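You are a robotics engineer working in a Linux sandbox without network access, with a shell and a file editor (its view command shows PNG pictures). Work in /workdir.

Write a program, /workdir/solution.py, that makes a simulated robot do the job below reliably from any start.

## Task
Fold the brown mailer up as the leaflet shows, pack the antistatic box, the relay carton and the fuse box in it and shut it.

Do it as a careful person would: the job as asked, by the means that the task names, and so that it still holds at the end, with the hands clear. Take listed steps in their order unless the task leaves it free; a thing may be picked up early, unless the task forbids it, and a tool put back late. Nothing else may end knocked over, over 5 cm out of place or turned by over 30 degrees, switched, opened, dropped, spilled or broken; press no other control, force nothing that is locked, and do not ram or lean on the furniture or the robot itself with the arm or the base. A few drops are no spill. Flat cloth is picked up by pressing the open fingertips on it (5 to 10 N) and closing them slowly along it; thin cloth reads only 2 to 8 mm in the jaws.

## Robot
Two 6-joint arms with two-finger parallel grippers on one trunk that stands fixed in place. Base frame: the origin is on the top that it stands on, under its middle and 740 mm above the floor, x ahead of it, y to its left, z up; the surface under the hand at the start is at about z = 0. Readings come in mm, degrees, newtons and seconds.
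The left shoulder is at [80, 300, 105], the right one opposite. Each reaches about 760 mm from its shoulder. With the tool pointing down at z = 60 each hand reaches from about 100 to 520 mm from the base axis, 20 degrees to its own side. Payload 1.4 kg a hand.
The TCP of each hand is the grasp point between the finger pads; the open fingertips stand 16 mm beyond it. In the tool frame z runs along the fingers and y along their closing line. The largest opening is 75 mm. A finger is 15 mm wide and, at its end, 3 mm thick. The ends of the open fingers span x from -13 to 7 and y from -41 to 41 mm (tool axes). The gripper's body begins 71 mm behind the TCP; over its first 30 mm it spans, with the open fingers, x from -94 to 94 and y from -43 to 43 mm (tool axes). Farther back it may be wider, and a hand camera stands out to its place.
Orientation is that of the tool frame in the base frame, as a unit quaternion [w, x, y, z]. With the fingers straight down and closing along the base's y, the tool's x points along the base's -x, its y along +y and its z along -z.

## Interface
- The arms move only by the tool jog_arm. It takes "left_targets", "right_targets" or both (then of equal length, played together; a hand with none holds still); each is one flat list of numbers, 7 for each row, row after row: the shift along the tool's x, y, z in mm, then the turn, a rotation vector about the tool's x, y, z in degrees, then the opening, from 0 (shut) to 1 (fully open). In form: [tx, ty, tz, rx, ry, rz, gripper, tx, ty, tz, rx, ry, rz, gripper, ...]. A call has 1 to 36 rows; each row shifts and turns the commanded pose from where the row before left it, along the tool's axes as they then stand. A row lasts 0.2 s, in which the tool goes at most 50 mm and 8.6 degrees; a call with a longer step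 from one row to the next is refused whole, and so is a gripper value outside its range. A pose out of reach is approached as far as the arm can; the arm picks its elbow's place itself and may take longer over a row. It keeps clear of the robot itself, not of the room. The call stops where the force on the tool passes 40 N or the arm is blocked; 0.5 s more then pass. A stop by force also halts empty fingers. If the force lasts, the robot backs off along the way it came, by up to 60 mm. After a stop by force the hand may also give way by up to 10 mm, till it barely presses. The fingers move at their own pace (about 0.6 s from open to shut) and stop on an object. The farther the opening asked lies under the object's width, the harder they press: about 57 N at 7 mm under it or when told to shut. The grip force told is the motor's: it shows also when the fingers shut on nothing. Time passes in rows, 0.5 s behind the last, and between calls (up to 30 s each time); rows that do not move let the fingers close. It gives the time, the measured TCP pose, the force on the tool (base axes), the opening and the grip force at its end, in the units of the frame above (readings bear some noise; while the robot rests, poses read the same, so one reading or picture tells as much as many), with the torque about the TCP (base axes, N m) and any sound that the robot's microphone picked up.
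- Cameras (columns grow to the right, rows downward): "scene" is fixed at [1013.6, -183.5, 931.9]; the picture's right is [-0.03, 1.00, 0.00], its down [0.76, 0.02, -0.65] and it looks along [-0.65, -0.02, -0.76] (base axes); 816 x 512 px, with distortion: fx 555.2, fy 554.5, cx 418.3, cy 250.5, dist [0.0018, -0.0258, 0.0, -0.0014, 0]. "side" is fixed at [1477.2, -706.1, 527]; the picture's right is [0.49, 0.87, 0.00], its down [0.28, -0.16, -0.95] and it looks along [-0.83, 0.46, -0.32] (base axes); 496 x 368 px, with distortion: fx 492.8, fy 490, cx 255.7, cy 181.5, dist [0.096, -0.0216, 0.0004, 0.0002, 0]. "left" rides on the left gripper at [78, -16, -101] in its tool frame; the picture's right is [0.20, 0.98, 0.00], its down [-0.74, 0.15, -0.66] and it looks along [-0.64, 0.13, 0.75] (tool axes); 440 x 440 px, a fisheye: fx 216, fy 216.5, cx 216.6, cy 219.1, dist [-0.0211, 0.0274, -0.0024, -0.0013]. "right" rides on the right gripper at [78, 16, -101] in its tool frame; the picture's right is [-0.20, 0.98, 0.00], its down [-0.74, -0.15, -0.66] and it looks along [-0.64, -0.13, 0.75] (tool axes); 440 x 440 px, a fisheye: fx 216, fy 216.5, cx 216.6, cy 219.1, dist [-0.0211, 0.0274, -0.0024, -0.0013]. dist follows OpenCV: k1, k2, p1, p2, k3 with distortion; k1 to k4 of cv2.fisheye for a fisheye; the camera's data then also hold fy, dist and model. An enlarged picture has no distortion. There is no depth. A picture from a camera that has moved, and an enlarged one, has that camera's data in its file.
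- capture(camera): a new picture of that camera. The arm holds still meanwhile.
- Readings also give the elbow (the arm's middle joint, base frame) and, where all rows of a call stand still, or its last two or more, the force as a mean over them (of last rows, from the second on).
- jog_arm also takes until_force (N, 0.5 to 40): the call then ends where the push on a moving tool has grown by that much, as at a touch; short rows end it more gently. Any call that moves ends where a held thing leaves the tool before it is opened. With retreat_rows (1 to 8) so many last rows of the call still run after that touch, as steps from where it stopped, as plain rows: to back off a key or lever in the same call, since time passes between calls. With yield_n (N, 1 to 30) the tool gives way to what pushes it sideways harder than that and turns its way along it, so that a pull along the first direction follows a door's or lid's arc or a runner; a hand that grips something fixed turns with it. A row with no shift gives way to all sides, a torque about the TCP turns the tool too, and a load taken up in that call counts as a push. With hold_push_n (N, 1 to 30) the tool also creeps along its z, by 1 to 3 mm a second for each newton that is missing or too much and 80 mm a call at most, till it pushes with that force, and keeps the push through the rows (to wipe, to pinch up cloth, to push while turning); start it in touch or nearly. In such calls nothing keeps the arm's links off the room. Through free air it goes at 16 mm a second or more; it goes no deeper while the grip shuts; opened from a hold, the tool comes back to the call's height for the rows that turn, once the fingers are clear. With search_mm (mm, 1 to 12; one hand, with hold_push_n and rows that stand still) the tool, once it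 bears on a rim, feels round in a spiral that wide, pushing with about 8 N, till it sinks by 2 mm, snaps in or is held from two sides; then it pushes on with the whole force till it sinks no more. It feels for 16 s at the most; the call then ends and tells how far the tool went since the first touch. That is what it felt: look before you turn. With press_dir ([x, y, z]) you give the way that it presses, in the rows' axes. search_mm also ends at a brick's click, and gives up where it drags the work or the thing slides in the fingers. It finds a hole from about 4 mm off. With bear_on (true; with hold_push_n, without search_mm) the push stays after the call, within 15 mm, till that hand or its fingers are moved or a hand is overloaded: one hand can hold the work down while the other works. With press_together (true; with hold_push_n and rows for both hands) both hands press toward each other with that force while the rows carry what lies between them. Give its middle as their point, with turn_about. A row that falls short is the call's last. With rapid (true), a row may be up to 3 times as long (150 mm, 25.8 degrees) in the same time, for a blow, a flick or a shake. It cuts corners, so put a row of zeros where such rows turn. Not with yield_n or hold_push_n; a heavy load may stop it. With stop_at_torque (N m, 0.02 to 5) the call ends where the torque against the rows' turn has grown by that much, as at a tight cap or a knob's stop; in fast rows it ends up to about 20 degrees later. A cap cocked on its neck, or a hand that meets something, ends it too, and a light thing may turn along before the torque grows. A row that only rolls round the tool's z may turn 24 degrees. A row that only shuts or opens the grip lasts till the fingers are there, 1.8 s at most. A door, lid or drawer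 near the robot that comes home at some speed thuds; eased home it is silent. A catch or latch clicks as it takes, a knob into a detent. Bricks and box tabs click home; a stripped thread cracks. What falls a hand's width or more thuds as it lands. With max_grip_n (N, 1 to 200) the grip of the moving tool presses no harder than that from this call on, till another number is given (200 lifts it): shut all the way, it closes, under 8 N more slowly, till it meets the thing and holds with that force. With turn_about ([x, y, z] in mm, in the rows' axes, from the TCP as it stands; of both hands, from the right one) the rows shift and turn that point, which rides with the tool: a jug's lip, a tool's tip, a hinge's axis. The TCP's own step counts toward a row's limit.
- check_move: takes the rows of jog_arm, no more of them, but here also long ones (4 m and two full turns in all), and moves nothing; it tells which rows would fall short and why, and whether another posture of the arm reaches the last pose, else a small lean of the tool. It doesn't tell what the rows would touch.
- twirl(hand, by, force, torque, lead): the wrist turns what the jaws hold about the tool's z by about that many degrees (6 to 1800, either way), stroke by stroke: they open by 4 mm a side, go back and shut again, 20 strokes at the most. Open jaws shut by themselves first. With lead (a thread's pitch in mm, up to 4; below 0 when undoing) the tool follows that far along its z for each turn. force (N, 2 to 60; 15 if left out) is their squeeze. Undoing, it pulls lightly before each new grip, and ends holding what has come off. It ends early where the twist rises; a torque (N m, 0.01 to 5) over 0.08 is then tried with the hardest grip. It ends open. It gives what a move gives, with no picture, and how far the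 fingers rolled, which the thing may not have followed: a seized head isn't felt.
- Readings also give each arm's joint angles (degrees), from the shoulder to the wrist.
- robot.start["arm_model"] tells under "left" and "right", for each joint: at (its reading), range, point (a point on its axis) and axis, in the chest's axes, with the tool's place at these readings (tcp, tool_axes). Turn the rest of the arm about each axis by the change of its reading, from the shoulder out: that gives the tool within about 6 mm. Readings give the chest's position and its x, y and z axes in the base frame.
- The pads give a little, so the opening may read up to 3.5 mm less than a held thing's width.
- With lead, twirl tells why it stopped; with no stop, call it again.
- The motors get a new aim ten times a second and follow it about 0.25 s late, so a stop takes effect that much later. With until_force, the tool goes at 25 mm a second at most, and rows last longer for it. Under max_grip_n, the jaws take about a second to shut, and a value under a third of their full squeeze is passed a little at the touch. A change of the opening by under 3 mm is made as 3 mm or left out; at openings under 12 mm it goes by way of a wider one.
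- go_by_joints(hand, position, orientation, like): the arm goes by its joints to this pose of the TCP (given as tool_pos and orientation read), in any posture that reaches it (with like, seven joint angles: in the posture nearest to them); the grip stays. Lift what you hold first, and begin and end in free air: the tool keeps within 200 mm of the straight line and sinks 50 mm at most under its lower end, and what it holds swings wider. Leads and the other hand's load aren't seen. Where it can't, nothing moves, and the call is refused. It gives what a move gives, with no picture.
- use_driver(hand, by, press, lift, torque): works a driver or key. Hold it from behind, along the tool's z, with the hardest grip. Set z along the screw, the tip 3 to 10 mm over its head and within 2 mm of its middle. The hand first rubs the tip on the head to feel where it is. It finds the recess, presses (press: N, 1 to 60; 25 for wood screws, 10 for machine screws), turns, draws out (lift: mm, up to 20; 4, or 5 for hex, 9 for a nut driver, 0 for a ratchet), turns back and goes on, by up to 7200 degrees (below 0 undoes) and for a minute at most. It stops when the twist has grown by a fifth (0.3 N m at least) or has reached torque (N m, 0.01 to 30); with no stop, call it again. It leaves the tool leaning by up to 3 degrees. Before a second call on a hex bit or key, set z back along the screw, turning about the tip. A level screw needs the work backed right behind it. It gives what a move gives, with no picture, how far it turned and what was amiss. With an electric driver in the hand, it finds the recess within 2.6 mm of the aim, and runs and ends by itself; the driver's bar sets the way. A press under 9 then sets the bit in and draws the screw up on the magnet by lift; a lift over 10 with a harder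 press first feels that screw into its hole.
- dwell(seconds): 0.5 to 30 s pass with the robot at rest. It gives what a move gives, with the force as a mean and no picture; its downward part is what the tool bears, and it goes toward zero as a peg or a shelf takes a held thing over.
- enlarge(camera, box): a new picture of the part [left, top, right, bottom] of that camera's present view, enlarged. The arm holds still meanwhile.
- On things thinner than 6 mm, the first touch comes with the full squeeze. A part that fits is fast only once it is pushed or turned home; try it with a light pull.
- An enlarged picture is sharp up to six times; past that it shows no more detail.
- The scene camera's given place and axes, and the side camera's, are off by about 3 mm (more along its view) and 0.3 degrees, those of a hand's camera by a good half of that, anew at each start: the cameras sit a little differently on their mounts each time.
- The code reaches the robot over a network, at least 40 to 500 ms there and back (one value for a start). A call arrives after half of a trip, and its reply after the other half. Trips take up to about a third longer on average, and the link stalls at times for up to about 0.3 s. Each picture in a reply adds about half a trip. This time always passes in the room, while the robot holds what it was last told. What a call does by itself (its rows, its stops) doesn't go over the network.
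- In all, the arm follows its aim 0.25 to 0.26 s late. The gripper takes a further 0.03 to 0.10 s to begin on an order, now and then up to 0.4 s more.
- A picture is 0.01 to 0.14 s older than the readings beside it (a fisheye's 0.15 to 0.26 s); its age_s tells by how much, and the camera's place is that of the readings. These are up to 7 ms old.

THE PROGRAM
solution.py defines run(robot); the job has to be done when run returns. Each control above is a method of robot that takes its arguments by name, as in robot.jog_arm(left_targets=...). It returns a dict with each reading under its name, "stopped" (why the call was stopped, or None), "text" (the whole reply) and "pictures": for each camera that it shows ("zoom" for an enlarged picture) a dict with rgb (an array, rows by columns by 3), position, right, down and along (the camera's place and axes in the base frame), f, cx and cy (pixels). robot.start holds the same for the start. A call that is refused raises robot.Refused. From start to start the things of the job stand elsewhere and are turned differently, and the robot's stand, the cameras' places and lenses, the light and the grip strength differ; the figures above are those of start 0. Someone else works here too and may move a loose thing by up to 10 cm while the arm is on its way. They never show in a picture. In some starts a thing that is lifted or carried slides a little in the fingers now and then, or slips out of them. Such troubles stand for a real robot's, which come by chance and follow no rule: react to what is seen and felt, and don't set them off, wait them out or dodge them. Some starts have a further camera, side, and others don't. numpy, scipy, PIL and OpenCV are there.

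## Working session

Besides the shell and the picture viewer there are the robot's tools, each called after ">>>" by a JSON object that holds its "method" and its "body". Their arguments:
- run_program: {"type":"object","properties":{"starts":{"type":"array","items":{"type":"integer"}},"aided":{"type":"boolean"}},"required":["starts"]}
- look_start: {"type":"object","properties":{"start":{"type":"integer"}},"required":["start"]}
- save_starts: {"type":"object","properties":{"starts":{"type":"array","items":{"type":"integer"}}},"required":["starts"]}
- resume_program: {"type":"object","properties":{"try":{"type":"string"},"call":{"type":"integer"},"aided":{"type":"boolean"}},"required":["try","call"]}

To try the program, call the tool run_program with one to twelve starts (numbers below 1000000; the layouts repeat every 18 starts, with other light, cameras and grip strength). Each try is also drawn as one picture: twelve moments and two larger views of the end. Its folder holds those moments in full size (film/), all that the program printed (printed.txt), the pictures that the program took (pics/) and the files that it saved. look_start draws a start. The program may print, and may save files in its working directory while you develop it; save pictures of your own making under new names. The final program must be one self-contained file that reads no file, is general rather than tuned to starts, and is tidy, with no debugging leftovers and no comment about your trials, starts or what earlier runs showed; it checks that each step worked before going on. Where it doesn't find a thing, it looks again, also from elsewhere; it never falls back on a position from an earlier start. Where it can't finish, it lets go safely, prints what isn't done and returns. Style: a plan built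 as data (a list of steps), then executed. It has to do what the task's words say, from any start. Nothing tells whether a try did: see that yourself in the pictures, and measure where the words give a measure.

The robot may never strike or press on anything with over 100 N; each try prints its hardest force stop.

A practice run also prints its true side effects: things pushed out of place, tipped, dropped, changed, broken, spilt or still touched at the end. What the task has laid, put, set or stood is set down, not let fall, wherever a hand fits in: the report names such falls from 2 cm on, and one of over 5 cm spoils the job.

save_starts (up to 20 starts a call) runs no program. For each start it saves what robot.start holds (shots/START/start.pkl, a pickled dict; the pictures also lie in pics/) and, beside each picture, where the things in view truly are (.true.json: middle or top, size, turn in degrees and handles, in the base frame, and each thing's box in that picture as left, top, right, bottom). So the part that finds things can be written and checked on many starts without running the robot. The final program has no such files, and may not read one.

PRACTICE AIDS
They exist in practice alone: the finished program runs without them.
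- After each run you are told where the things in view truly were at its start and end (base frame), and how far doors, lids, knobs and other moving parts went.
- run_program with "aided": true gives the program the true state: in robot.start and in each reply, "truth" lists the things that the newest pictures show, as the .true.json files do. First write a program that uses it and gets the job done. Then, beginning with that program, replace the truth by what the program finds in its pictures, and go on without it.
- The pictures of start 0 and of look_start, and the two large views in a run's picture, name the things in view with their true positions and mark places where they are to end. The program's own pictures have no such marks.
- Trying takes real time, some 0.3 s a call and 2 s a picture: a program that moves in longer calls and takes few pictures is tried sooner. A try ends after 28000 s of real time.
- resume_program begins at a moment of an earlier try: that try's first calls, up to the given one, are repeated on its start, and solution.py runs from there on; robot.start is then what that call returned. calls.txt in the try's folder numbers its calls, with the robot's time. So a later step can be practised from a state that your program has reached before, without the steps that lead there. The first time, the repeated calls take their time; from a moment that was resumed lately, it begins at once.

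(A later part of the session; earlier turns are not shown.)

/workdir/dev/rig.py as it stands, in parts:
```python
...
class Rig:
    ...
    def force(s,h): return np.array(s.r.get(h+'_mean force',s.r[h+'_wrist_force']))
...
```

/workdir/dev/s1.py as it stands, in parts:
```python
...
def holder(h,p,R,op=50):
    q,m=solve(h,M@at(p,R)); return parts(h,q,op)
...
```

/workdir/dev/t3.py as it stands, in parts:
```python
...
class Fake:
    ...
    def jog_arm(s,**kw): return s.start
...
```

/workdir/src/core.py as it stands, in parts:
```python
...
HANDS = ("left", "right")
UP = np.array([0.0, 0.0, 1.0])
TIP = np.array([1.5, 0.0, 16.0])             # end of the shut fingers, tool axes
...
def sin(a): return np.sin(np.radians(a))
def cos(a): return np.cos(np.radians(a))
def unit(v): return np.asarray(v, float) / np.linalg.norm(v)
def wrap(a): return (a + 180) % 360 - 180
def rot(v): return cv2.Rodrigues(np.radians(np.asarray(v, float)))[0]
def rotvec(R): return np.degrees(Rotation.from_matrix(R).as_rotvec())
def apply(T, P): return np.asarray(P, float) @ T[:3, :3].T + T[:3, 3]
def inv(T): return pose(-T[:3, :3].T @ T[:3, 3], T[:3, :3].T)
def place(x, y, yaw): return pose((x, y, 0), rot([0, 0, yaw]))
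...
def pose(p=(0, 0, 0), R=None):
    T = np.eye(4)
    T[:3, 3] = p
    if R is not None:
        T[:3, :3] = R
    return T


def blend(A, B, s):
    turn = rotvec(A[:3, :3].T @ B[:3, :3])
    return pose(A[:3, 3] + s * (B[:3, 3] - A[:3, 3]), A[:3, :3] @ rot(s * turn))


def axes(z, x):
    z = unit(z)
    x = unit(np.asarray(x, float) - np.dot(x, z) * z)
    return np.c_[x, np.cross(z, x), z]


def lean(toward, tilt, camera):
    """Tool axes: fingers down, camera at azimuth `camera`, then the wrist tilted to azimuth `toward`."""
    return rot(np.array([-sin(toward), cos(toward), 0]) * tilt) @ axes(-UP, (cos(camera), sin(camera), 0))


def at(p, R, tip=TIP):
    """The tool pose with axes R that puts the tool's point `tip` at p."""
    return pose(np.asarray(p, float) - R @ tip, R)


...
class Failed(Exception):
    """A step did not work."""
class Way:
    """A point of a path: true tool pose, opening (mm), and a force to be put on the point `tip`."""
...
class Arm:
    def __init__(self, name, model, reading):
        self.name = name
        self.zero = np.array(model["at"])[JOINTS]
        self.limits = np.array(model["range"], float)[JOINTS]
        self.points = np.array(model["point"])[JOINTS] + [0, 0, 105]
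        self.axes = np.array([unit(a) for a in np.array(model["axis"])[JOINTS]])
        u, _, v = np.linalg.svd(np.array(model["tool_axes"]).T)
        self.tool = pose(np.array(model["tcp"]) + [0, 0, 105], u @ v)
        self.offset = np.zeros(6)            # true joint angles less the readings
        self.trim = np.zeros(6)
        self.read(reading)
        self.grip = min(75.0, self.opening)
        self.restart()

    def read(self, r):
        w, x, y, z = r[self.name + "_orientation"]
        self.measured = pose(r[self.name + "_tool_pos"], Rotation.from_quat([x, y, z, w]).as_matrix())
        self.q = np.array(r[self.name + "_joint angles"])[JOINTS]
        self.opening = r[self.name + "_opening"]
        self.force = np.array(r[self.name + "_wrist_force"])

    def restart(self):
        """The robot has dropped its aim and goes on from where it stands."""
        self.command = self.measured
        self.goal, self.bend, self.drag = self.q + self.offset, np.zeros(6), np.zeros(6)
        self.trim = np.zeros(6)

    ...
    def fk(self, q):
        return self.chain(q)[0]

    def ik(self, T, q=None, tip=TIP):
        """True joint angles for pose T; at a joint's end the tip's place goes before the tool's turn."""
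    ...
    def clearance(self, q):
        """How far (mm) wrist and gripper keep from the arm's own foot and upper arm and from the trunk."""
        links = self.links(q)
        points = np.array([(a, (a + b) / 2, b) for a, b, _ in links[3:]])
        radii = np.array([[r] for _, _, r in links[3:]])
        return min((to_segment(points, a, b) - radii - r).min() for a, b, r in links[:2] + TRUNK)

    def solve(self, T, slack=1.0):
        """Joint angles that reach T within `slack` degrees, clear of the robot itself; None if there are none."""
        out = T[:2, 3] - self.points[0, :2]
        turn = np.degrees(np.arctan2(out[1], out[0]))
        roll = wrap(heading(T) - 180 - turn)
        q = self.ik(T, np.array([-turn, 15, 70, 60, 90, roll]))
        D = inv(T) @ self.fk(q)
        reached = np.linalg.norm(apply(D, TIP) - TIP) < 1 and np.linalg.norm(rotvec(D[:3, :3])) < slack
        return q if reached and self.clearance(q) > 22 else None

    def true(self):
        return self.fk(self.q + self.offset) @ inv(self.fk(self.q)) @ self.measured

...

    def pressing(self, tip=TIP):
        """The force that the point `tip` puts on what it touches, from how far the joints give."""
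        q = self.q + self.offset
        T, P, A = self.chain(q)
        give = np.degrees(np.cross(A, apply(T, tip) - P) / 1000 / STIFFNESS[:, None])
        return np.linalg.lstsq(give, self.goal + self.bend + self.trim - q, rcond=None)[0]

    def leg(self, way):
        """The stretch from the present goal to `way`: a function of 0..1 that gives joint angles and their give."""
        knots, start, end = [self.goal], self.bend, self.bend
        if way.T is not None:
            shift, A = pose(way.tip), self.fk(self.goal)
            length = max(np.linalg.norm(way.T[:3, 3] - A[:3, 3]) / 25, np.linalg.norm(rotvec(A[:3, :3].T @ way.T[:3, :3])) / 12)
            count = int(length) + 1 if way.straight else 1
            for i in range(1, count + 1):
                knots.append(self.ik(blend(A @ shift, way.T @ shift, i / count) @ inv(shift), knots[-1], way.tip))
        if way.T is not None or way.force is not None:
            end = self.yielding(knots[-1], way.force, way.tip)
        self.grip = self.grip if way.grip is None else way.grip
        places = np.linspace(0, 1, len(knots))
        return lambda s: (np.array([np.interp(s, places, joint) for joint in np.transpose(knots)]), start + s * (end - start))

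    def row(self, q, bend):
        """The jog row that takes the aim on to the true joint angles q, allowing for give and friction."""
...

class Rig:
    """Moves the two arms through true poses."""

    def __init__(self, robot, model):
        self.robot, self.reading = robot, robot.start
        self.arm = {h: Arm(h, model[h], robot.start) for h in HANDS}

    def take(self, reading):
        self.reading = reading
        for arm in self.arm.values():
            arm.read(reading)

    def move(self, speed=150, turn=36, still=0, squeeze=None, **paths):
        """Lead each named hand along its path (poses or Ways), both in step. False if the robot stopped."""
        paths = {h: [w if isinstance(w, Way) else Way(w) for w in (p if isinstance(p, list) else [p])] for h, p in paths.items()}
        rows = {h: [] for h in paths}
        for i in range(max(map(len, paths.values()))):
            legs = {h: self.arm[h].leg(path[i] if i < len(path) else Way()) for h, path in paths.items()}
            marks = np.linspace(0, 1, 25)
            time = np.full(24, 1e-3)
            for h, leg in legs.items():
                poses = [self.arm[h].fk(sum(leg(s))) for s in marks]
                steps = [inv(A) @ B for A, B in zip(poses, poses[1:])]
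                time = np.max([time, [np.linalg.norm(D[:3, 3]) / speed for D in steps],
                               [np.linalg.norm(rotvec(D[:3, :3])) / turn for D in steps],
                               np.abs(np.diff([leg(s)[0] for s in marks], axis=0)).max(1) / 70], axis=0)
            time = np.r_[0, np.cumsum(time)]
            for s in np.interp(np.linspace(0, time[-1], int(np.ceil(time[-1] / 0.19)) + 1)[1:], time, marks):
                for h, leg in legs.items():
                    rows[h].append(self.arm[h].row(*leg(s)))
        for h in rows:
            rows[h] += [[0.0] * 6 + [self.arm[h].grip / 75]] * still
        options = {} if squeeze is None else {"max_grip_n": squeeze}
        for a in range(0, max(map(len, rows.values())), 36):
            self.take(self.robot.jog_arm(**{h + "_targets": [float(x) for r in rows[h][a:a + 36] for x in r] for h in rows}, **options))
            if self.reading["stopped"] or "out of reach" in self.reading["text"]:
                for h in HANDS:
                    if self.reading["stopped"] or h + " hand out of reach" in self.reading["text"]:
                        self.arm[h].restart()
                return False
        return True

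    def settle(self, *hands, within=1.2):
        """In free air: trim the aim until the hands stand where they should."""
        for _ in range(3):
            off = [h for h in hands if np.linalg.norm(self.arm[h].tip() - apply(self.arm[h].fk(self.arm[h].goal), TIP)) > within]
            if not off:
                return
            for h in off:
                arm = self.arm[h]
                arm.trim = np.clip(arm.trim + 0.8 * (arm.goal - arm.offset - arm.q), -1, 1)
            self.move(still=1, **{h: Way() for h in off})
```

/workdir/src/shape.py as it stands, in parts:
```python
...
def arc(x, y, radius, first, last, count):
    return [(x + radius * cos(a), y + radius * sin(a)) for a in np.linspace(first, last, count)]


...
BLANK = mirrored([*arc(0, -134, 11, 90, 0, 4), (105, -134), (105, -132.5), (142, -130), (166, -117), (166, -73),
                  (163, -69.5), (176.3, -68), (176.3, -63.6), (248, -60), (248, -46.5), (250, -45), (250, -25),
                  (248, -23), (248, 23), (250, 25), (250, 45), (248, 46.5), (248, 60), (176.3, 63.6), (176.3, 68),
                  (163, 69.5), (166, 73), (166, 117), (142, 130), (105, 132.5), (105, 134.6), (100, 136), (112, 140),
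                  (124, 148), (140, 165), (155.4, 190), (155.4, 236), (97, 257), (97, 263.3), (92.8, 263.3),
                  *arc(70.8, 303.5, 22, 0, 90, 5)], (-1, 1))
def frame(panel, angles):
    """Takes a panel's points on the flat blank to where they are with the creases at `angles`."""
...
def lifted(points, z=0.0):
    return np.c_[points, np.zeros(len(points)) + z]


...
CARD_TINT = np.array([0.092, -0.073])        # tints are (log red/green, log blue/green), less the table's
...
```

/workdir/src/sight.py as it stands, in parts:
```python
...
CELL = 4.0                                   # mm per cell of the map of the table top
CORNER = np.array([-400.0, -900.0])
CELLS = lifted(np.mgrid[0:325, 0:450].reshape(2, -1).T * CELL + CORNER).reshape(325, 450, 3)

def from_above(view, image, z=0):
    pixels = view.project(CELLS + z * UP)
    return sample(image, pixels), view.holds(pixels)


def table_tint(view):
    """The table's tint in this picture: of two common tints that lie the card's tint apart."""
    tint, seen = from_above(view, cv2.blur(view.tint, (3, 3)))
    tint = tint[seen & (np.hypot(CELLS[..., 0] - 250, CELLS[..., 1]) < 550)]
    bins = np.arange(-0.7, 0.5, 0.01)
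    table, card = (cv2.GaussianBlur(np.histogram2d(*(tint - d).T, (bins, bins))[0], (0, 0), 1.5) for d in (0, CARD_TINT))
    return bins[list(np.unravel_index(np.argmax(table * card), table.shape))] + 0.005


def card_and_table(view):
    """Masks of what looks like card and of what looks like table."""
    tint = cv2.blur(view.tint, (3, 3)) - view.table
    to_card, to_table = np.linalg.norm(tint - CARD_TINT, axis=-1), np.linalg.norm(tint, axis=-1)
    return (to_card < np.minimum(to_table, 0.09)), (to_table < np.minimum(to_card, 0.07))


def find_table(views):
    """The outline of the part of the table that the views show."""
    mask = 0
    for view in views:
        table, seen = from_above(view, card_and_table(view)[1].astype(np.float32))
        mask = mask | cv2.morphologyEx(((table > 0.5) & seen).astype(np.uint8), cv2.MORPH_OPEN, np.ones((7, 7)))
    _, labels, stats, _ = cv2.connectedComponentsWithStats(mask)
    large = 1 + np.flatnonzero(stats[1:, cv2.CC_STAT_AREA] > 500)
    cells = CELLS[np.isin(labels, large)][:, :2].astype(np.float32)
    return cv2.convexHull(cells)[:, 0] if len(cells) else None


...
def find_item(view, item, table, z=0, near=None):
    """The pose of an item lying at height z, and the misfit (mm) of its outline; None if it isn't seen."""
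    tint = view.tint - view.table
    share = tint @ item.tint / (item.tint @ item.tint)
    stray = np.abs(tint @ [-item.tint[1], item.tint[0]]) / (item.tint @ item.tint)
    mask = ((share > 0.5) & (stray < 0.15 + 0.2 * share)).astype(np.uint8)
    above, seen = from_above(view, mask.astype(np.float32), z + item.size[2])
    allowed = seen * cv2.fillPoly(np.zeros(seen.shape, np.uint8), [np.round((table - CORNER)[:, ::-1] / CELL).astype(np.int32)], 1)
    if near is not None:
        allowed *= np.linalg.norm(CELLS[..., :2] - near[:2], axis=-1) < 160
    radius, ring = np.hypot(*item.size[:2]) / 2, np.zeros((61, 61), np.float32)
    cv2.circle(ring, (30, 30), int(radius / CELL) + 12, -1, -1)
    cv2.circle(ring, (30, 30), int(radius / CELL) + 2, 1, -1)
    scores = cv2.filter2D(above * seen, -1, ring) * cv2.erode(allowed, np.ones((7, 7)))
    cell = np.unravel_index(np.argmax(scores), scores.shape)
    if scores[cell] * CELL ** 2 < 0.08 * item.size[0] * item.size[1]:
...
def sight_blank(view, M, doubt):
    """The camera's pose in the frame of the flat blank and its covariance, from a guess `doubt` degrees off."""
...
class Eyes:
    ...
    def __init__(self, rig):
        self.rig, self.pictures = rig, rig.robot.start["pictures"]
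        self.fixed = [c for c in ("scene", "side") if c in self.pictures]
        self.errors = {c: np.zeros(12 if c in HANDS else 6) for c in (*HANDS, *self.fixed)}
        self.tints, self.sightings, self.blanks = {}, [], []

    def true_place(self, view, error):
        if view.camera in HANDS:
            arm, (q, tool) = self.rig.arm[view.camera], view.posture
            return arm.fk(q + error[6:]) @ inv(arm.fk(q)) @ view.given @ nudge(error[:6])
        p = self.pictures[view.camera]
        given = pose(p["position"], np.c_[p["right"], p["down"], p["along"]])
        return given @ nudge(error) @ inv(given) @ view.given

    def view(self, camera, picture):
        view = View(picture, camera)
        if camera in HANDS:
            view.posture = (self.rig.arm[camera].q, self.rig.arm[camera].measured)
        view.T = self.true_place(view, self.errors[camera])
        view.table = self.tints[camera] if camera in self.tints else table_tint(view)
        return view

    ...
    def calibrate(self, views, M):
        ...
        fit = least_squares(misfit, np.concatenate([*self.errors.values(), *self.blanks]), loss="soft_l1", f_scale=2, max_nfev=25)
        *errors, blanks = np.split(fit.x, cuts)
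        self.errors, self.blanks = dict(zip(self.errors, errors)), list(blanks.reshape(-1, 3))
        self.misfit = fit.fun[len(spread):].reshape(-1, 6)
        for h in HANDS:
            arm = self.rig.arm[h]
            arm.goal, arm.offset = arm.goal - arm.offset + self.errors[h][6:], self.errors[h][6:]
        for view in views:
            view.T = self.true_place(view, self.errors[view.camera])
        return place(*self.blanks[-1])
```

```bash
cd /workdir; python3 - <<'E'
s=open('src/core.py').read()
a=s.index('    def solve(self, T, slack=1.0):'); b=s.index('    def true(self):')
s=s[:a]+'''    def miss(self, q, T):
        """How far joint angles q leave the tool from pose T, in millimetres and degrees together."""
        D = inv(T) @ self.fk(q)
        return np.linalg.norm(apply(D, TIP) - TIP) + np.linalg.norm(rotvec(D[:3, :3]))

    def posture(self, T, tip=TIP):
        """Joint angles for pose T, found without regard to where the arm is."""
        out = T[:2, 3] - self.points[0, :2]
        turn = np.degrees(np.arctan2(out[1], out[0]))
        camera = T[:3, 0] - T[2, 0] * (T[:3, 2] - UP) / (T[2, 2] - 1 - 1e-6)
        return self.ik(T, np.array([turn, 15, 70, 60, 90, wrap(180 + turn - np.degrees(np.arctan2(camera[1], camera[0])))]), tip)

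    def solve(self, T):
        """Joint angles that reach T clear of the robot itself; None if there are none."""
        q = self.posture(T)
        return q if self.miss(q, T) < 1.5 and self.clearance(q) > 22 else None

'''+s[b:]
a=s.index('        knots, start, end = [self.goal]'); b=s.index('        if way.T is not None or way.force')
s=s[:a]+'''        knots, start, end = [self.goal], self.bend, self.bend
        if way.T is not None and way.straight:
            shift, A = pose(way.tip), self.fk(self.goal)
            count = int(max(np.linalg.norm(way.T[:3, 3] - A[:3, 3]) / 25, np.linalg.norm(rotvec(A[:3, :3].T @ way.T[:3, :3])) / 12)) + 1
            for i in range(1, count + 1):
                knots.append(self.ik(blend(A @ shift, way.T @ shift, i / count) @ inv(shift), knots[-1], way.tip))
        elif way.T is not None:
            last = min((self.ik(way.T, tip=way.tip), self.posture(way.T, way.tip)), key=lambda q: self.miss(q, way.T))
            heights = [apply(self.fk(q), TIP)[2] for q in (self.goal, last)]
            for s in np.linspace(0, 1, 7)[1:]:
                q = self.goal + s * (last - self.goal)
                sag = np.interp(s, (0, 1), heights) - apply(self.fk(q), TIP)[2]
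                knots.append(self.ik(pose(sag * UP) @ self.fk(q), q) if sag > 1 else q)
'''+s[b:]
s=s.replace('''        self.grip = self.grip if way.grip is None else way.grip
''','''        self.grip = self.grip if way.grip is None else way.grip
        self.way = self.way if way.T is None else way
''')
s=s.replace('''        self.grip = min(75.0, self.opening)
''','''        self.grip, self.way = min(75.0, self.opening), Way()
''')
s=s.replace('''        self.force = np.array(r[self.name + "_wrist_force"])
''','''        self.squeeze = r[self.name + "_finger_force"]
''')
a=s.index('    def pressing(self'); b=s.index('    def leg(self')
s=s[:a]+s[b:]
a=s.index('class Rig:')
s=s[:a]+'''class Rig:
    """Moves the two arms through true poses."""

    def __init__(self, robot):
        self.robot, self.heard = robot, ""
        self.arm = {h: Arm(h, robot.start["arm_model"][h], robot.start) for h in HANDS}

    def move(self, speed=200, turn=40, still=0, squeeze=None, **paths):
        """Lead each named hand along its list of Ways, both in step, then wait `still` rows."""
        stopped = self.play(self.rows(paths, speed, turn, still), squeeze)
        if stopped and "left the tool" in stopped:
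            rest = {h: [Way(a.way.T, None, a.way.force, a.way.tip)] for h, a in self.arm.items()}
            stopped = self.play(self.rows(rest, min(speed, 80), turn, still), squeeze)
        if stopped:
            raise Failed("the arm stopped: " + stopped)

    def rows(self, paths, speed, turn, still):
        rows, marks = {h: [] for h in paths}, np.linspace(0, 1, 25)
        for i in range(max(map(len, paths.values()))):
            legs = {h: self.arm[h].leg(path[i] if i < len(path) else Way()) for h, path in paths.items()}
            time = np.full(24, 1e-3)
            for h, leg in legs.items():
                angles = [sum(leg(s)) for s in marks]
                poses = [self.arm[h].fk(q) for q in angles]
                steps = [inv(A) @ B for A, B in zip(poses, poses[1:])]
                time = np.max([time, [np.linalg.norm(D[:3, 3]) / speed for D in steps],
                               [np.linalg.norm(rotvec(D[:3, :3])) / turn for D in steps],
                               np.abs(np.diff(angles, axis=0)).max(1) / 70], axis=0)
            time = np.r_[0, np.cumsum(time)]
            for s in np.interp(np.linspace(0, time[-1], int(np.ceil(time[-1] / 0.19)) + 1)[1:], time, marks):
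                for h, leg in legs.items():
                    rows[h].append(self.arm[h].row(*leg(s)))
        return {h: rows[h] + [[0.0] * 6 + [self.arm[h].grip / 75]] * still for h in rows}

    def play(self, rows, squeeze):
        """Send the rows; returns why the robot stopped, or None."""
        rows = {h: list(r) for h, r in rows.items()}
        while any(rows.values()):
            parts = {h: r[:36] for h, r in rows.items()}
            options = {h + "_targets": [float(x) for row in part for x in row] for h, part in parts.items()}
            if squeeze is not None:
                options["max_grip_n"] = squeeze
            try:
                reply = self.robot.jog_arm(**options)
            except self.robot.Refused as refusal:
                reply = dict(self.robot.dwell(seconds=0.5), stopped=str(refusal))
            for arm in self.arm.values():
                arm.read(reply)
            self.heard += reply["text"].partition("heard:")[2].partition("\\n")[0]
            short = [h for h in HANDS if h + " hand out of reach" in reply["text"]]
            if reply["stopped"] or short:
                for h in HANDS if reply["stopped"] else short:
                    self.arm[h].restart()
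                return reply["stopped"] or "out of reach"
            rows = {h: r[36:] for h, r in rows.items()}
        return None

    def settle(self, *hands, within=1.2):
        """In free air: trim the aim until the hands stand where they should."""
        for _ in range(3):
            off = [h for h in hands if np.linalg.norm(self.arm[h].tip() - apply(self.arm[h].fk(self.arm[h].goal), TIP)) > within]
            if not off:
                return
            for h in off:
                self.arm[h].pull(0.8, 1)
            self.move(still=1, **{h: [Way()] for h in off})
'''
s=s.replace('''    def leg(self, way):''','''    def pull(self, gain, limit):
        """Trim the aim by a share of what the joints lag."""
        self.trim = np.clip(self.trim + gain * (self.goal - self.offset - self.q), -limit, limit)

    def leg(self, way):''')
open('src/core.py','w').write(s)

s=open('src/sight.py').read()
a=s.index('def table_tint(view):'); b=s.index('def card_and_table')
s=s[:a]+'''def table_tint(view, M=None):
    """The table's tint in this picture: of two common tints that lie the card's tint apart (on the blank M, if given)."""
    tint, seen = from_above(view, cv2.blur(view.tint, (3, 3)))
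    table = card = np.hypot(CELLS[..., 0] - 250, CELLS[..., 1]) < 550
    if M is not None:
        card = cover([apply(M, lifted(BLANK))]) > 0
        table = ~card & (cv2.dilate(card.astype(np.uint8), np.ones((41, 41))) > 0)
    bins = np.arange(-0.7, 0.5, 0.01)
    table, card = (cv2.GaussianBlur(np.histogram2d(*(tint[seen & where] - d).T, (bins, bins))[0], (0, 0), 1.5)
                   for where, d in ((table, 0), (card, CARD_TINT)))
    return bins[list(np.unravel_index(np.argmax(table * card), table.shape))] + 0.005


'''+s[b:]
s=s.replace('''def from_above(''','''def cover(outlines):
    """The map's cells that the outlines cover."""
    mask = np.zeros(CELLS.shape[:2], np.uint8)
    for outline in outlines:
        cv2.fillPoly(mask, [np.round((outline[:, :2] - CORNER)[:, ::-1] / CELL * 16).astype(np.int32)], 1, shift=4)
    return mask


def from_above(''')
s=s.replace("allowed = seen * cv2.fillPoly(np.zeros(seen.shape, np.uint8), [np.round((table - CORNER)[:, ::-1] / CELL).astype(np.int32)], 1)","allowed = seen * cover([table])")
s=s.replace('''        view.table = self.tints[camera] if camera in self.tints else table_tint(view)
''','''        view.table = np.median(self.tints[camera], axis=0) if self.tints[camera] else table_tint(view)
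''')
s=s.replace("self.tints, self.sightings, self.blanks = {}, [], []","self.tints, self.sightings, self.blanks = {c: [] for c in self.errors}, [], []")
s=s.replace('''        for view in views:
            sighting = sight_blank(view, M, 2 if view.camera in self.fixed else 8)
            if sighting:
''','''        for view in views:
            view.table = table_tint(view, M)
            sighting = sight_blank(view, M, 2 if view.camera in self.fixed else 8)
            if sighting:
                self.tints[view.camera].append(view.table)
''')
s=s.replace('''            view.T = self.true_place(view, self.errors[view.camera])
        return place''','''            view.T = self.true_place(view, self.errors[view.camera])
            view.table = np.median(self.tints[view.camera] or [view.table], axis=0)
        return place''')
open('src/sight.py','w').write(s)
E
cat > src/hand.py <<'E'
from sight import *


# ---------------------------------------------------------------- a hand at the mailer

EDGE = np.array([7.0, 0.0, 16.0])            # the corner of the fingertips on the camera's side


def finger(side, opening, x=1.5):
    """The tip of one finger, in tool axes."""
    return np.array([x, side * (opening / 2 + 1.5), 16.0])


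def between(x, keys):
    """Interpolate a table {x: values}."""
    return [np.interp(x, list(keys), column) for column in zip(*keys.values())]


class Hand:
    """A hand whose poses are given in the mailer's frame as for the left hand; the right hand mirrors them."""

    def __init__(self, job, name):
        self.job, self.rig, self.name, self.arm = job, job.rig, name, job.rig.arm[name]
        self.sign = 1 if name == "left" else -1
        self.side = "+" if name == "left" else "-"

    def world(self):
        return self.job.M @ np.diag([self.sign, 1, 1, 1.0])

    def way(self, T, grip=None, force=None, tip=TIP, straight=True):
        flip = np.array([1, self.sign, 1, 1.0])
        return Way(self.world() @ T * flip, grip, None if force is None else self.world()[:3, :3] @ force, tip * flip[:3], straight)

    def to(self, p, R, grip=None, force=None, tip=TIP, straight=True):
        return self.way(at(p, R, tip), grip, force, tip, straight)

    def local(self, T):
        return np.linalg.inv(self.world()) @ T * [1, self.sign, 1, 1.0]

    def tip(self, tip=TIP):
        return apply(self.local(self.arm.true()), tip)

    def go(self, *ways, **options):
        self.rig.move(**{self.name: ways}, **options)

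    def reach(self, *ways, within=1.5, **options):
        """Go through free air and come to stand exactly."""
        self.go(*ways, still=1, **options)
        self.rig.settle(self.name, within=within)

    def follow(self, way, gain):
        """Go to `way` against whatever holds the hand back."""
        self.go(way, speed=50, still=1)
        self.arm.pull(gain, 9)

    def grip(self, opening, squeeze=None, rows=4):
        self.go(Way(grip=opening), still=rows, squeeze=squeeze)
        return self.arm.opening

    def hold(self, p, R, force, opening, tip=TIP):
        """Press the mailer down at p with the fingertips."""
        p = np.array(p, float)
        self.reach(self.to([*p[:2], 115], R, opening, None, tip, False), self.to(p + 10 * UP, R, tip=tip), within=2)
        self.go(self.to(p, R, tip=tip), self.to(p, R, None, -force * UP, tip), speed=70, still=1)

    def lift(self, height=115):
        """Ease off and rise straight up."""
        T = self.arm.true()
        self.arm.trim = np.zeros(6)
        self.go(Way(T), speed=100)
        self.go(Way(pose(max(height - self.arm.tip()[2], 0) * UP) @ T), speed=140)

    def home(self):
        """The pose from which the hand's camera looks at the mailer."""
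        return self.to([205, -25, 170], lean(0, 45, 90), 75, straight=False)
E
cat > src/fold.py <<'E'
from hand import *


# ---------------------------------------------------------------- folding
# A crease keeps a little over half of the angle that it was bent to, so every panel is bent well past its place.

def pry(hand, edge, out, camera, angle, tilt=0):
    """Raise a flat flap: one fingertip pins it near its crease, the other takes its edge, and the hand tips over."""
    edge, out, camera = (np.array([*v, 0.0]) for v in (edge, out, camera))
    R = axes(-UP * cos(tilt) - camera * sin(tilt), camera)
    x, side = 7 if tilt else 1.5, -np.sign(R[:, 1] @ out)

    def pinning(turn, z, opening, back=68, **options):
        return hand.way(at(edge - back * out + z * UP, rot(np.cross(out, UP) * turn) @ R, finger(side, opening, x)), **options)

    both = dict(force=-14 * UP, tip=np.array([x, 0, 16.0]))
    hand.reach(pinning(-2, 100, 75, grip=75, straight=False), pinning(-2, 12, 75))
    hand.go(pinning(-3, 3, 75), pinning(-3, 3, 75, **both), speed=50, still=2)
    hand.go(pinning(-3, 3, 66, **both), speed=50)
    if hand.grip(0, 8, 8) > 50:
        for turn in range(10, angle + 1, 10):
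            hand.go(pinning(turn, 3, 66, force=-14 * UP, tip=finger(side, 66, x)), speed=60, turn=30)
    else:
        turn = 0
    hand.grip(75, 200, 3)
    hand.go(pinning(turn, 10, 66), pinning(turn, 50, 66, 75), pinning(0, 110, 66, 75), speed=120)


def raise_back(hand, holder, wing):
    """Pinch the raised wing, roll lid and back wall over the base, and bend the lid back on the return."""
    def pinch(wing, back=0, lid=0, x=140, gap=0):
        return frame("wing+", {"back": back, "lid": lid, "wing+": wing}) @ pose((x, 200, 1.5 + gap), axes((-1, 0, 0), (0, -1, 0)))

    R = pinch(52)[:3, :3]
    edge = apply(frame("wing+", {"wing+": wing}), (155.4, 200, 1.5)) + 10 * R[:, 1] * np.sign(R[2, 1])
    scoop = lambda depth: pose(edge + (depth - 16) * R[:, 2], R)
    holder.hold((170, -10, 3), lean(0, 35, 90), 20, 0)
    hand.reach(hand.way(pose(70 * UP) @ scoop(-20), 38, straight=False), hand.way(scoop(-12)))
    hand.go(hand.way(scoop(17)), speed=50)
    hand.go(hand.way(pinch(40, x=154, gap=10)), hand.way(pinch(55, x=154, gap=15)), hand.way(pinch(55, gap=8)), speed=40)
    hand.go(hand.way(pinch(55)), speed=40)
    hand.grip(0, 200, 5)
    hand.job.note("pinch", hand)
    for back in (*range(15, 151, 15), 160, 170):
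        hand.go(hand.way(pinch(np.interp(back, (15, 90, 150, 170), (55, 5, -15, -25)), back)), speed=80, turn=30)
        hand.job.note(f"roll {back}", hand)
    hand.go(Way(), still=10)
    hand.go(Way(pose(110 * UP) @ hand.arm.fk(hand.arm.goal)), speed=80)
    for back, lid, angle in ((120, 10, -5), (100, 0, 0), (90, -20, 15), (90, -40, 25), (90, -60, 40), (85, -30, 20)):
        hand.go(hand.way(pinch(angle, back, lid)), speed=80, turn=30)
        hand.job.note(f"back {back} {lid}", hand)
    hand.grip(38, rows=3)
    hand.go(Way(hand.arm.true() @ pose((0, 0, -70))))
    holder.lift()


def raise_front(hand, holder):
    """Slip the fingertips under the front wall's edge and push it over along its arc."""
    def on_wall(angle, radius, inward=0.0, onward=0.0, up=0, **options):
        share = np.clip((angle - 30) / 60, 0, 1)
        out, on = np.array([0, -cos(angle), sin(angle)]), np.array([0, sin(angle), cos(angle)])
        R = lean(-30 + 30 * share, 45 - 10 * share, -5 + 5 * share)
        return hand.to(np.array([28, -66.6, 1.5 + up]) + radius * out, R, force=onward * on - inward * out, **options)

    def where():
        _, y, z = hand.tip() - (0, -66.6, 1.5)
        return np.degrees(np.arctan2(z, -y)), np.hypot(y, z)

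    holder.hold((45, 27, 3), lean(0, 32, 0), 20, 30)
    hand.reach(on_wall(0, 86, up=90, grip=0, straight=False), on_wall(0, 86, up=1))
    hand.go(on_wall(1, 68), on_wall(1, 66, 4, 1), speed=40, still=1)
    for _ in range(14):
        angle, radius = where()
        aim = 12 + 1.1 * angle
        if aim > 145:
            hand.go(on_wall(152, 55, 3, 22), speed=50, still=12)
            hand.job.note("press", hand)
            break
        radius = max(55, min(radius, 68) - 3 * (aim > 45))
        hand.go(on_wall(aim, radius, 4 * np.clip((70 - aim) / 30, 0, 1), 1.5 + 0.03 * aim), speed=50)
        hand.job.note(f"front {aim:.0f}", hand)
    hand.go(*[on_wall(a, 55) for a in (140, 110, 80) if a < angle + 15], on_wall(70, 115), speed=80)
    holder.lift()


def fold_ear(hand, wall, wall_angle, first):
    """Sweep an ear from angle `first` round into the box."""
    ear, end = wall + " ear+", 1 if wall == "back" else -1
    keys = ({-40: (-5, 58, 32, 31), 0: (-5, 58, 45, 32), 45: (-5, 56, 65, 32), 135: (-8, 56, 65, 32)} if wall == "back" else
            {-60: (0, 15, 110, 36), 0: (0, 25, 120, 36), 135: (15, 35, 135, 36)})

    def behind(angle, radius=46, gap=5, push=0.0, up=0, **options):
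        toward, tilt, camera, height = between(angle, keys)
        F = frame(ear, {wall: wall_angle, ear: angle})
        p = apply(F, (105 + radius, end * (66.6 + height), -gap)) + up * UP
        return hand.to(p, lean(toward, tilt, camera), force=push * F[:3, 2], **options)

    if wall == "back":
        hand.go(behind(max(first, -15), 100, 0, up=60, grip=0, straight=False), behind(first + 4, 90, 0), behind(first, 66, 16), speed=120)
        hand.go(behind(first, 55, 8, 1), behind(first + 10, 50, 6, 1.5), speed=60)
    else:
        hand.go(behind(first, 46, 14, up=80, grip=0, straight=False), behind(first, 46, 14), speed=120)
    for angles in ((-20, -10, 5), (20, 35, 50), (70, 90, 110), (125, 145)):
        ways = [behind(a, push=1.5) for a in angles if a > first]
        if ways:
            hand.go(*ways, speed=60)
            hand.job.note(f"{wall} ear {angles[-1]}", hand)
    hand.go(behind(120), behind(90), behind(60, gap=8), behind(50, 75, 12, up=15), speed=100)
    hand.lift()


def at_side(hand, x, z, tilt, opening=0, force=(0, 0), **options):
    """A way that puts the outer fingertip at (x, z) of the side wall's middle."""
    return hand.to((x, -6, z), lean(0, tilt, 90), opening, np.array([force[0], 0, force[1]]), finger(-1, opening), **options)


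def round_side(hand, angle, radius, tilt, opening=0):
    return at_side(hand, 108 + radius * cos(angle), 1.5 + radius * sin(angle), tilt, opening, (-sin(angle), cos(angle)))


def raise_side(hand):
    """Slip the fingertips under the pried end of a side panel and stand it up."""
    hand.reach(at_side(hand, 268, 70, 58, straight=False), at_side(hand, 262, 7, 58), within=1.2)
    hand.go(at_side(hand, 250, 4, 58), at_side(hand, 220, 5, 58, force=(-1.5, -1)), speed=50)
    hand.job.note("in", hand)
    hand.go(*[round_side(hand, a, 108, 58) for a in (15, 30, 45, 60, 75, 90, 102)], speed=70)
    hand.job.note("raised", hand)
    hand.go(at_side(hand, 130, 100, 62), at_side(hand, 190, 85, 70), speed=120)


def roll_side(hand):
    """Take the side panel between the fingers and roll its inner wall over into the box."""
    hand.go(at_side(hand, 190, 62, 72, 32), speed=120, still=2)
    for angle, tilt in ((52, 72), (70, 68), (86, 65), (100, 62)):
        hand.go(round_side(hand, angle, 86, tilt, 32), speed=60)
    hand.job.note("again", hand)
    for x, z, tilt, down in ((94, 86, 62, 2), (87, 80, 47, 5), (83, 71, 35, 8), (83, 60, 27, 9), (78, 45, 14, 7), (80, 32, 5, 5)):
        hand.go(at_side(hand, x, z, tilt, 32, (-5, -down)), speed=50)
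        hand.job.note(f"over {z}", hand)
    hand.go(at_side(hand, 80, 24, 0, 32, (-3, -5)), at_side(hand, 82, 18, -6, 32, (-3, -4)), speed=40)
    hand.job.note("in", hand)


def lock_side(hand):
    """Pinch the double wall and draw it down until its tabs click into their slots."""
    hand.grip(0, 200, 3)
    hand.go(at_side(hand, 104, 26, 0), speed=40)
    for attempt in range(3):
        hand.job.note("shut", hand)
        if hand.arm.opening < 9.6:
            break
        hand.grip(0 if attempt % 2 else max(0.8, hand.arm.opening - 9), 200, 3)
    width = hand.arm.opening
    for less in (1.5, 2.0, 2.6):
        hand.grip(max(width - less, 0))
        if hand.arm.squeeze < 24:
            break
    opening, squeeze = hand.arm.grip, min(hand.arm.squeeze, 24)
    hand.go(at_side(hand, 104 - opening / 2, hand.tip()[2] - 2, 0, opening, (0, -squeeze)),
            at_side(hand, 104 - opening / 2, 12, 0, opening, (0, -1.5 * squeeze)), speed=25, still=2)
    hand.job.note("down", hand)
    hand.go(at_side(hand, 88, 20, 0, 32), still=3)
    hand.go(at_side(hand, 88, 110, 0, 32))


def crease_tuck(hand, lid):
    """Pinch the tuck flap at its end and bend it forward; its spring is what will hold the lid shut."""
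    def pinch(angle, x=68, **options):
        return hand.way(frame("tuck", {"back": 89, "lid": lid, "tuck": angle}) @ at((x, 298, 1.5), axes((-1, 0, 0), (0, -1, 0))), **options)

    first = hand.job.angles["tuck"]
    hand.reach(pinch(first, 160, grip=55, straight=False), pinch(first), within=2)
    hand.grip(0, 200, 5)
    hand.job.note("pinch", hand)
    for angle in (30, 60, 90, 115):
        if angle > first:
            hand.go(pinch(max(angle - 15, first)), pinch(angle), speed=100)
            hand.job.note(f"tuck {angle}", hand)
    hand.go(*[pinch(a) for a in (100, 85, 70, 60)], speed=100)
    hand.grip(30, rows=3)
    hand.go(Way(hand.arm.true() @ pose((0, 0, -70))))


def crease_wing(hand, lid):
    """Sweep a wing forward with one finger while the other passes behind the lid, then pinch the two together."""
    F, R = frame("lid", {"back": 89, "lid": lid}), axes((-cos(20), -sin(20), 0), (0, -1, 0))
    tip = finger(np.sign(R[2, 1]), 66)

    def behind(angle, gap=3, radius=45, push=0, **options):
        normal = np.array([-sin(angle), 0, cos(angle)])
        p = np.array([97 + radius * cos(angle), 190, 1.5 + radius * sin(angle)]) - gap * normal
        return hand.way(F @ at(p, R, tip), 66, F[:3, :3] @ normal * push, tip, **options)

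    hand.go(behind(0, 20, 85, straight=False), behind(0, 14), still=1)
    for angles in ((0, 15), (30, 45), (60, 75), (90, 105), (120, 135)):
        hand.go(*[behind(a, push=2) for a in angles], speed=60)
        hand.job.note(f"wing {angles[-1]}", hand)
    hand.go(behind(135))
    hand.grip(9, 200, 5)
    hand.job.note("pinch", hand)
    hand.grip(66, rows=3)
    hand.go(behind(110), behind(90, 10), behind(70, 20, 60), behind(30, 20, 85), speed=100)


def shut_lid(hand, holder, first, spring):
    """Span the corner of lid and tuck flap with the fingers, squeeze it sharp, swing it into the box and press the lid home."""
    def corner(lid, tuck, out=0, wider=0, down=0.0, onward=0.0):
        F = frame("lid", {"back": 89, "lid": lid})
        a, b = apply(F, (5, 233.5, 0)), apply(frame("tuck", {"back": 89, "lid": lid, "tuck": tuck}), (5, 300.5, 0))
        inward, side = unit(np.cross((1, 0, 0), b - a)), np.array([1.0, 0, 0])
        inward *= np.sign(inward @ ((a + b) / 2 - apply(F, (5, 263.5, 1.5))))
        R = axes(inward * cos(60) - side * sin(60), inward * sin(60) + side * cos(60))
        return hand.to((a + b) / 2 - out * inward, R, min(75, np.linalg.norm(b - a) + wider), onward * F[:3, 2] - down * UP, EDGE)

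    above = corner(first, spring, 15, 20)
    hand.reach(Way(pose(hand.world()[:3, :3] @ (125, 0, 65)) @ above.T, 75, straight=False), Way(pose(45 * UP) @ above.T), above, within=2)
    for lid in (first, *[a for a in (-5, 8, 20) if a > first]):
        hand.go(corner(lid, spring, -2, 10, onward=1.2 * (lid > first)), speed=50)
    hand.job.note("lid", hand)
    for tuck, down, wider in ((spring, 0, 0), (72, 2, 0), (87, 3, 0), (102, 3.5, -2), (117, 4, -4), (120, 4, -7)):
        hand.follow(corner(17, tuck, 0, wider, down, 0.6), 0.7)
        hand.job.note(f"fold {tuck}", hand)
    for lid in (26, 35, 43, 52, 61, 70):
        hand.follow(corner(lid, 120, 0, -9, min(3, (70 - lid) / 10), 0.6), 0.4)
        hand.job.note(f"lid {lid}", hand)
        if lid == 61:
            T = holder.arm.true()
            holder.go(Way(T), Way(pose(holder.world()[:3, :3] @ (60, 0, 35)) @ T), speed=120)
    start, level = hand.local(hand.arm.fk(hand.arm.goal)), pose(R=lean(0, 55, 0))
    rear = lambda opening: finger(np.sign(start[1, 1]), opening - 3, 7)
    p = apply(start, rear(hand.arm.grip))
    for opening, share in ((38, 0.3), (52, 0.6), (70, 1)):
        hand.follow(hand.to(p, blend(start, level, share)[:3, :3], opening, -0.5 * UP, rear(opening)), 0.3)
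        hand.job.note(f"open {opening}", hand)
    for z in (90, 80, 71):
        hand.follow(hand.to([*p[:2], z], level[:3, :3], 70, -2 * UP, rear(70)), 0.6)
        hand.job.note(f"down {z}", hand)
    hand.go(hand.to([*p[:2], 70], level[:3, :3], 70, -10 * UP, rear(70)), still=3)
    hand.lift(150)
E
```

```text
(no output)
```

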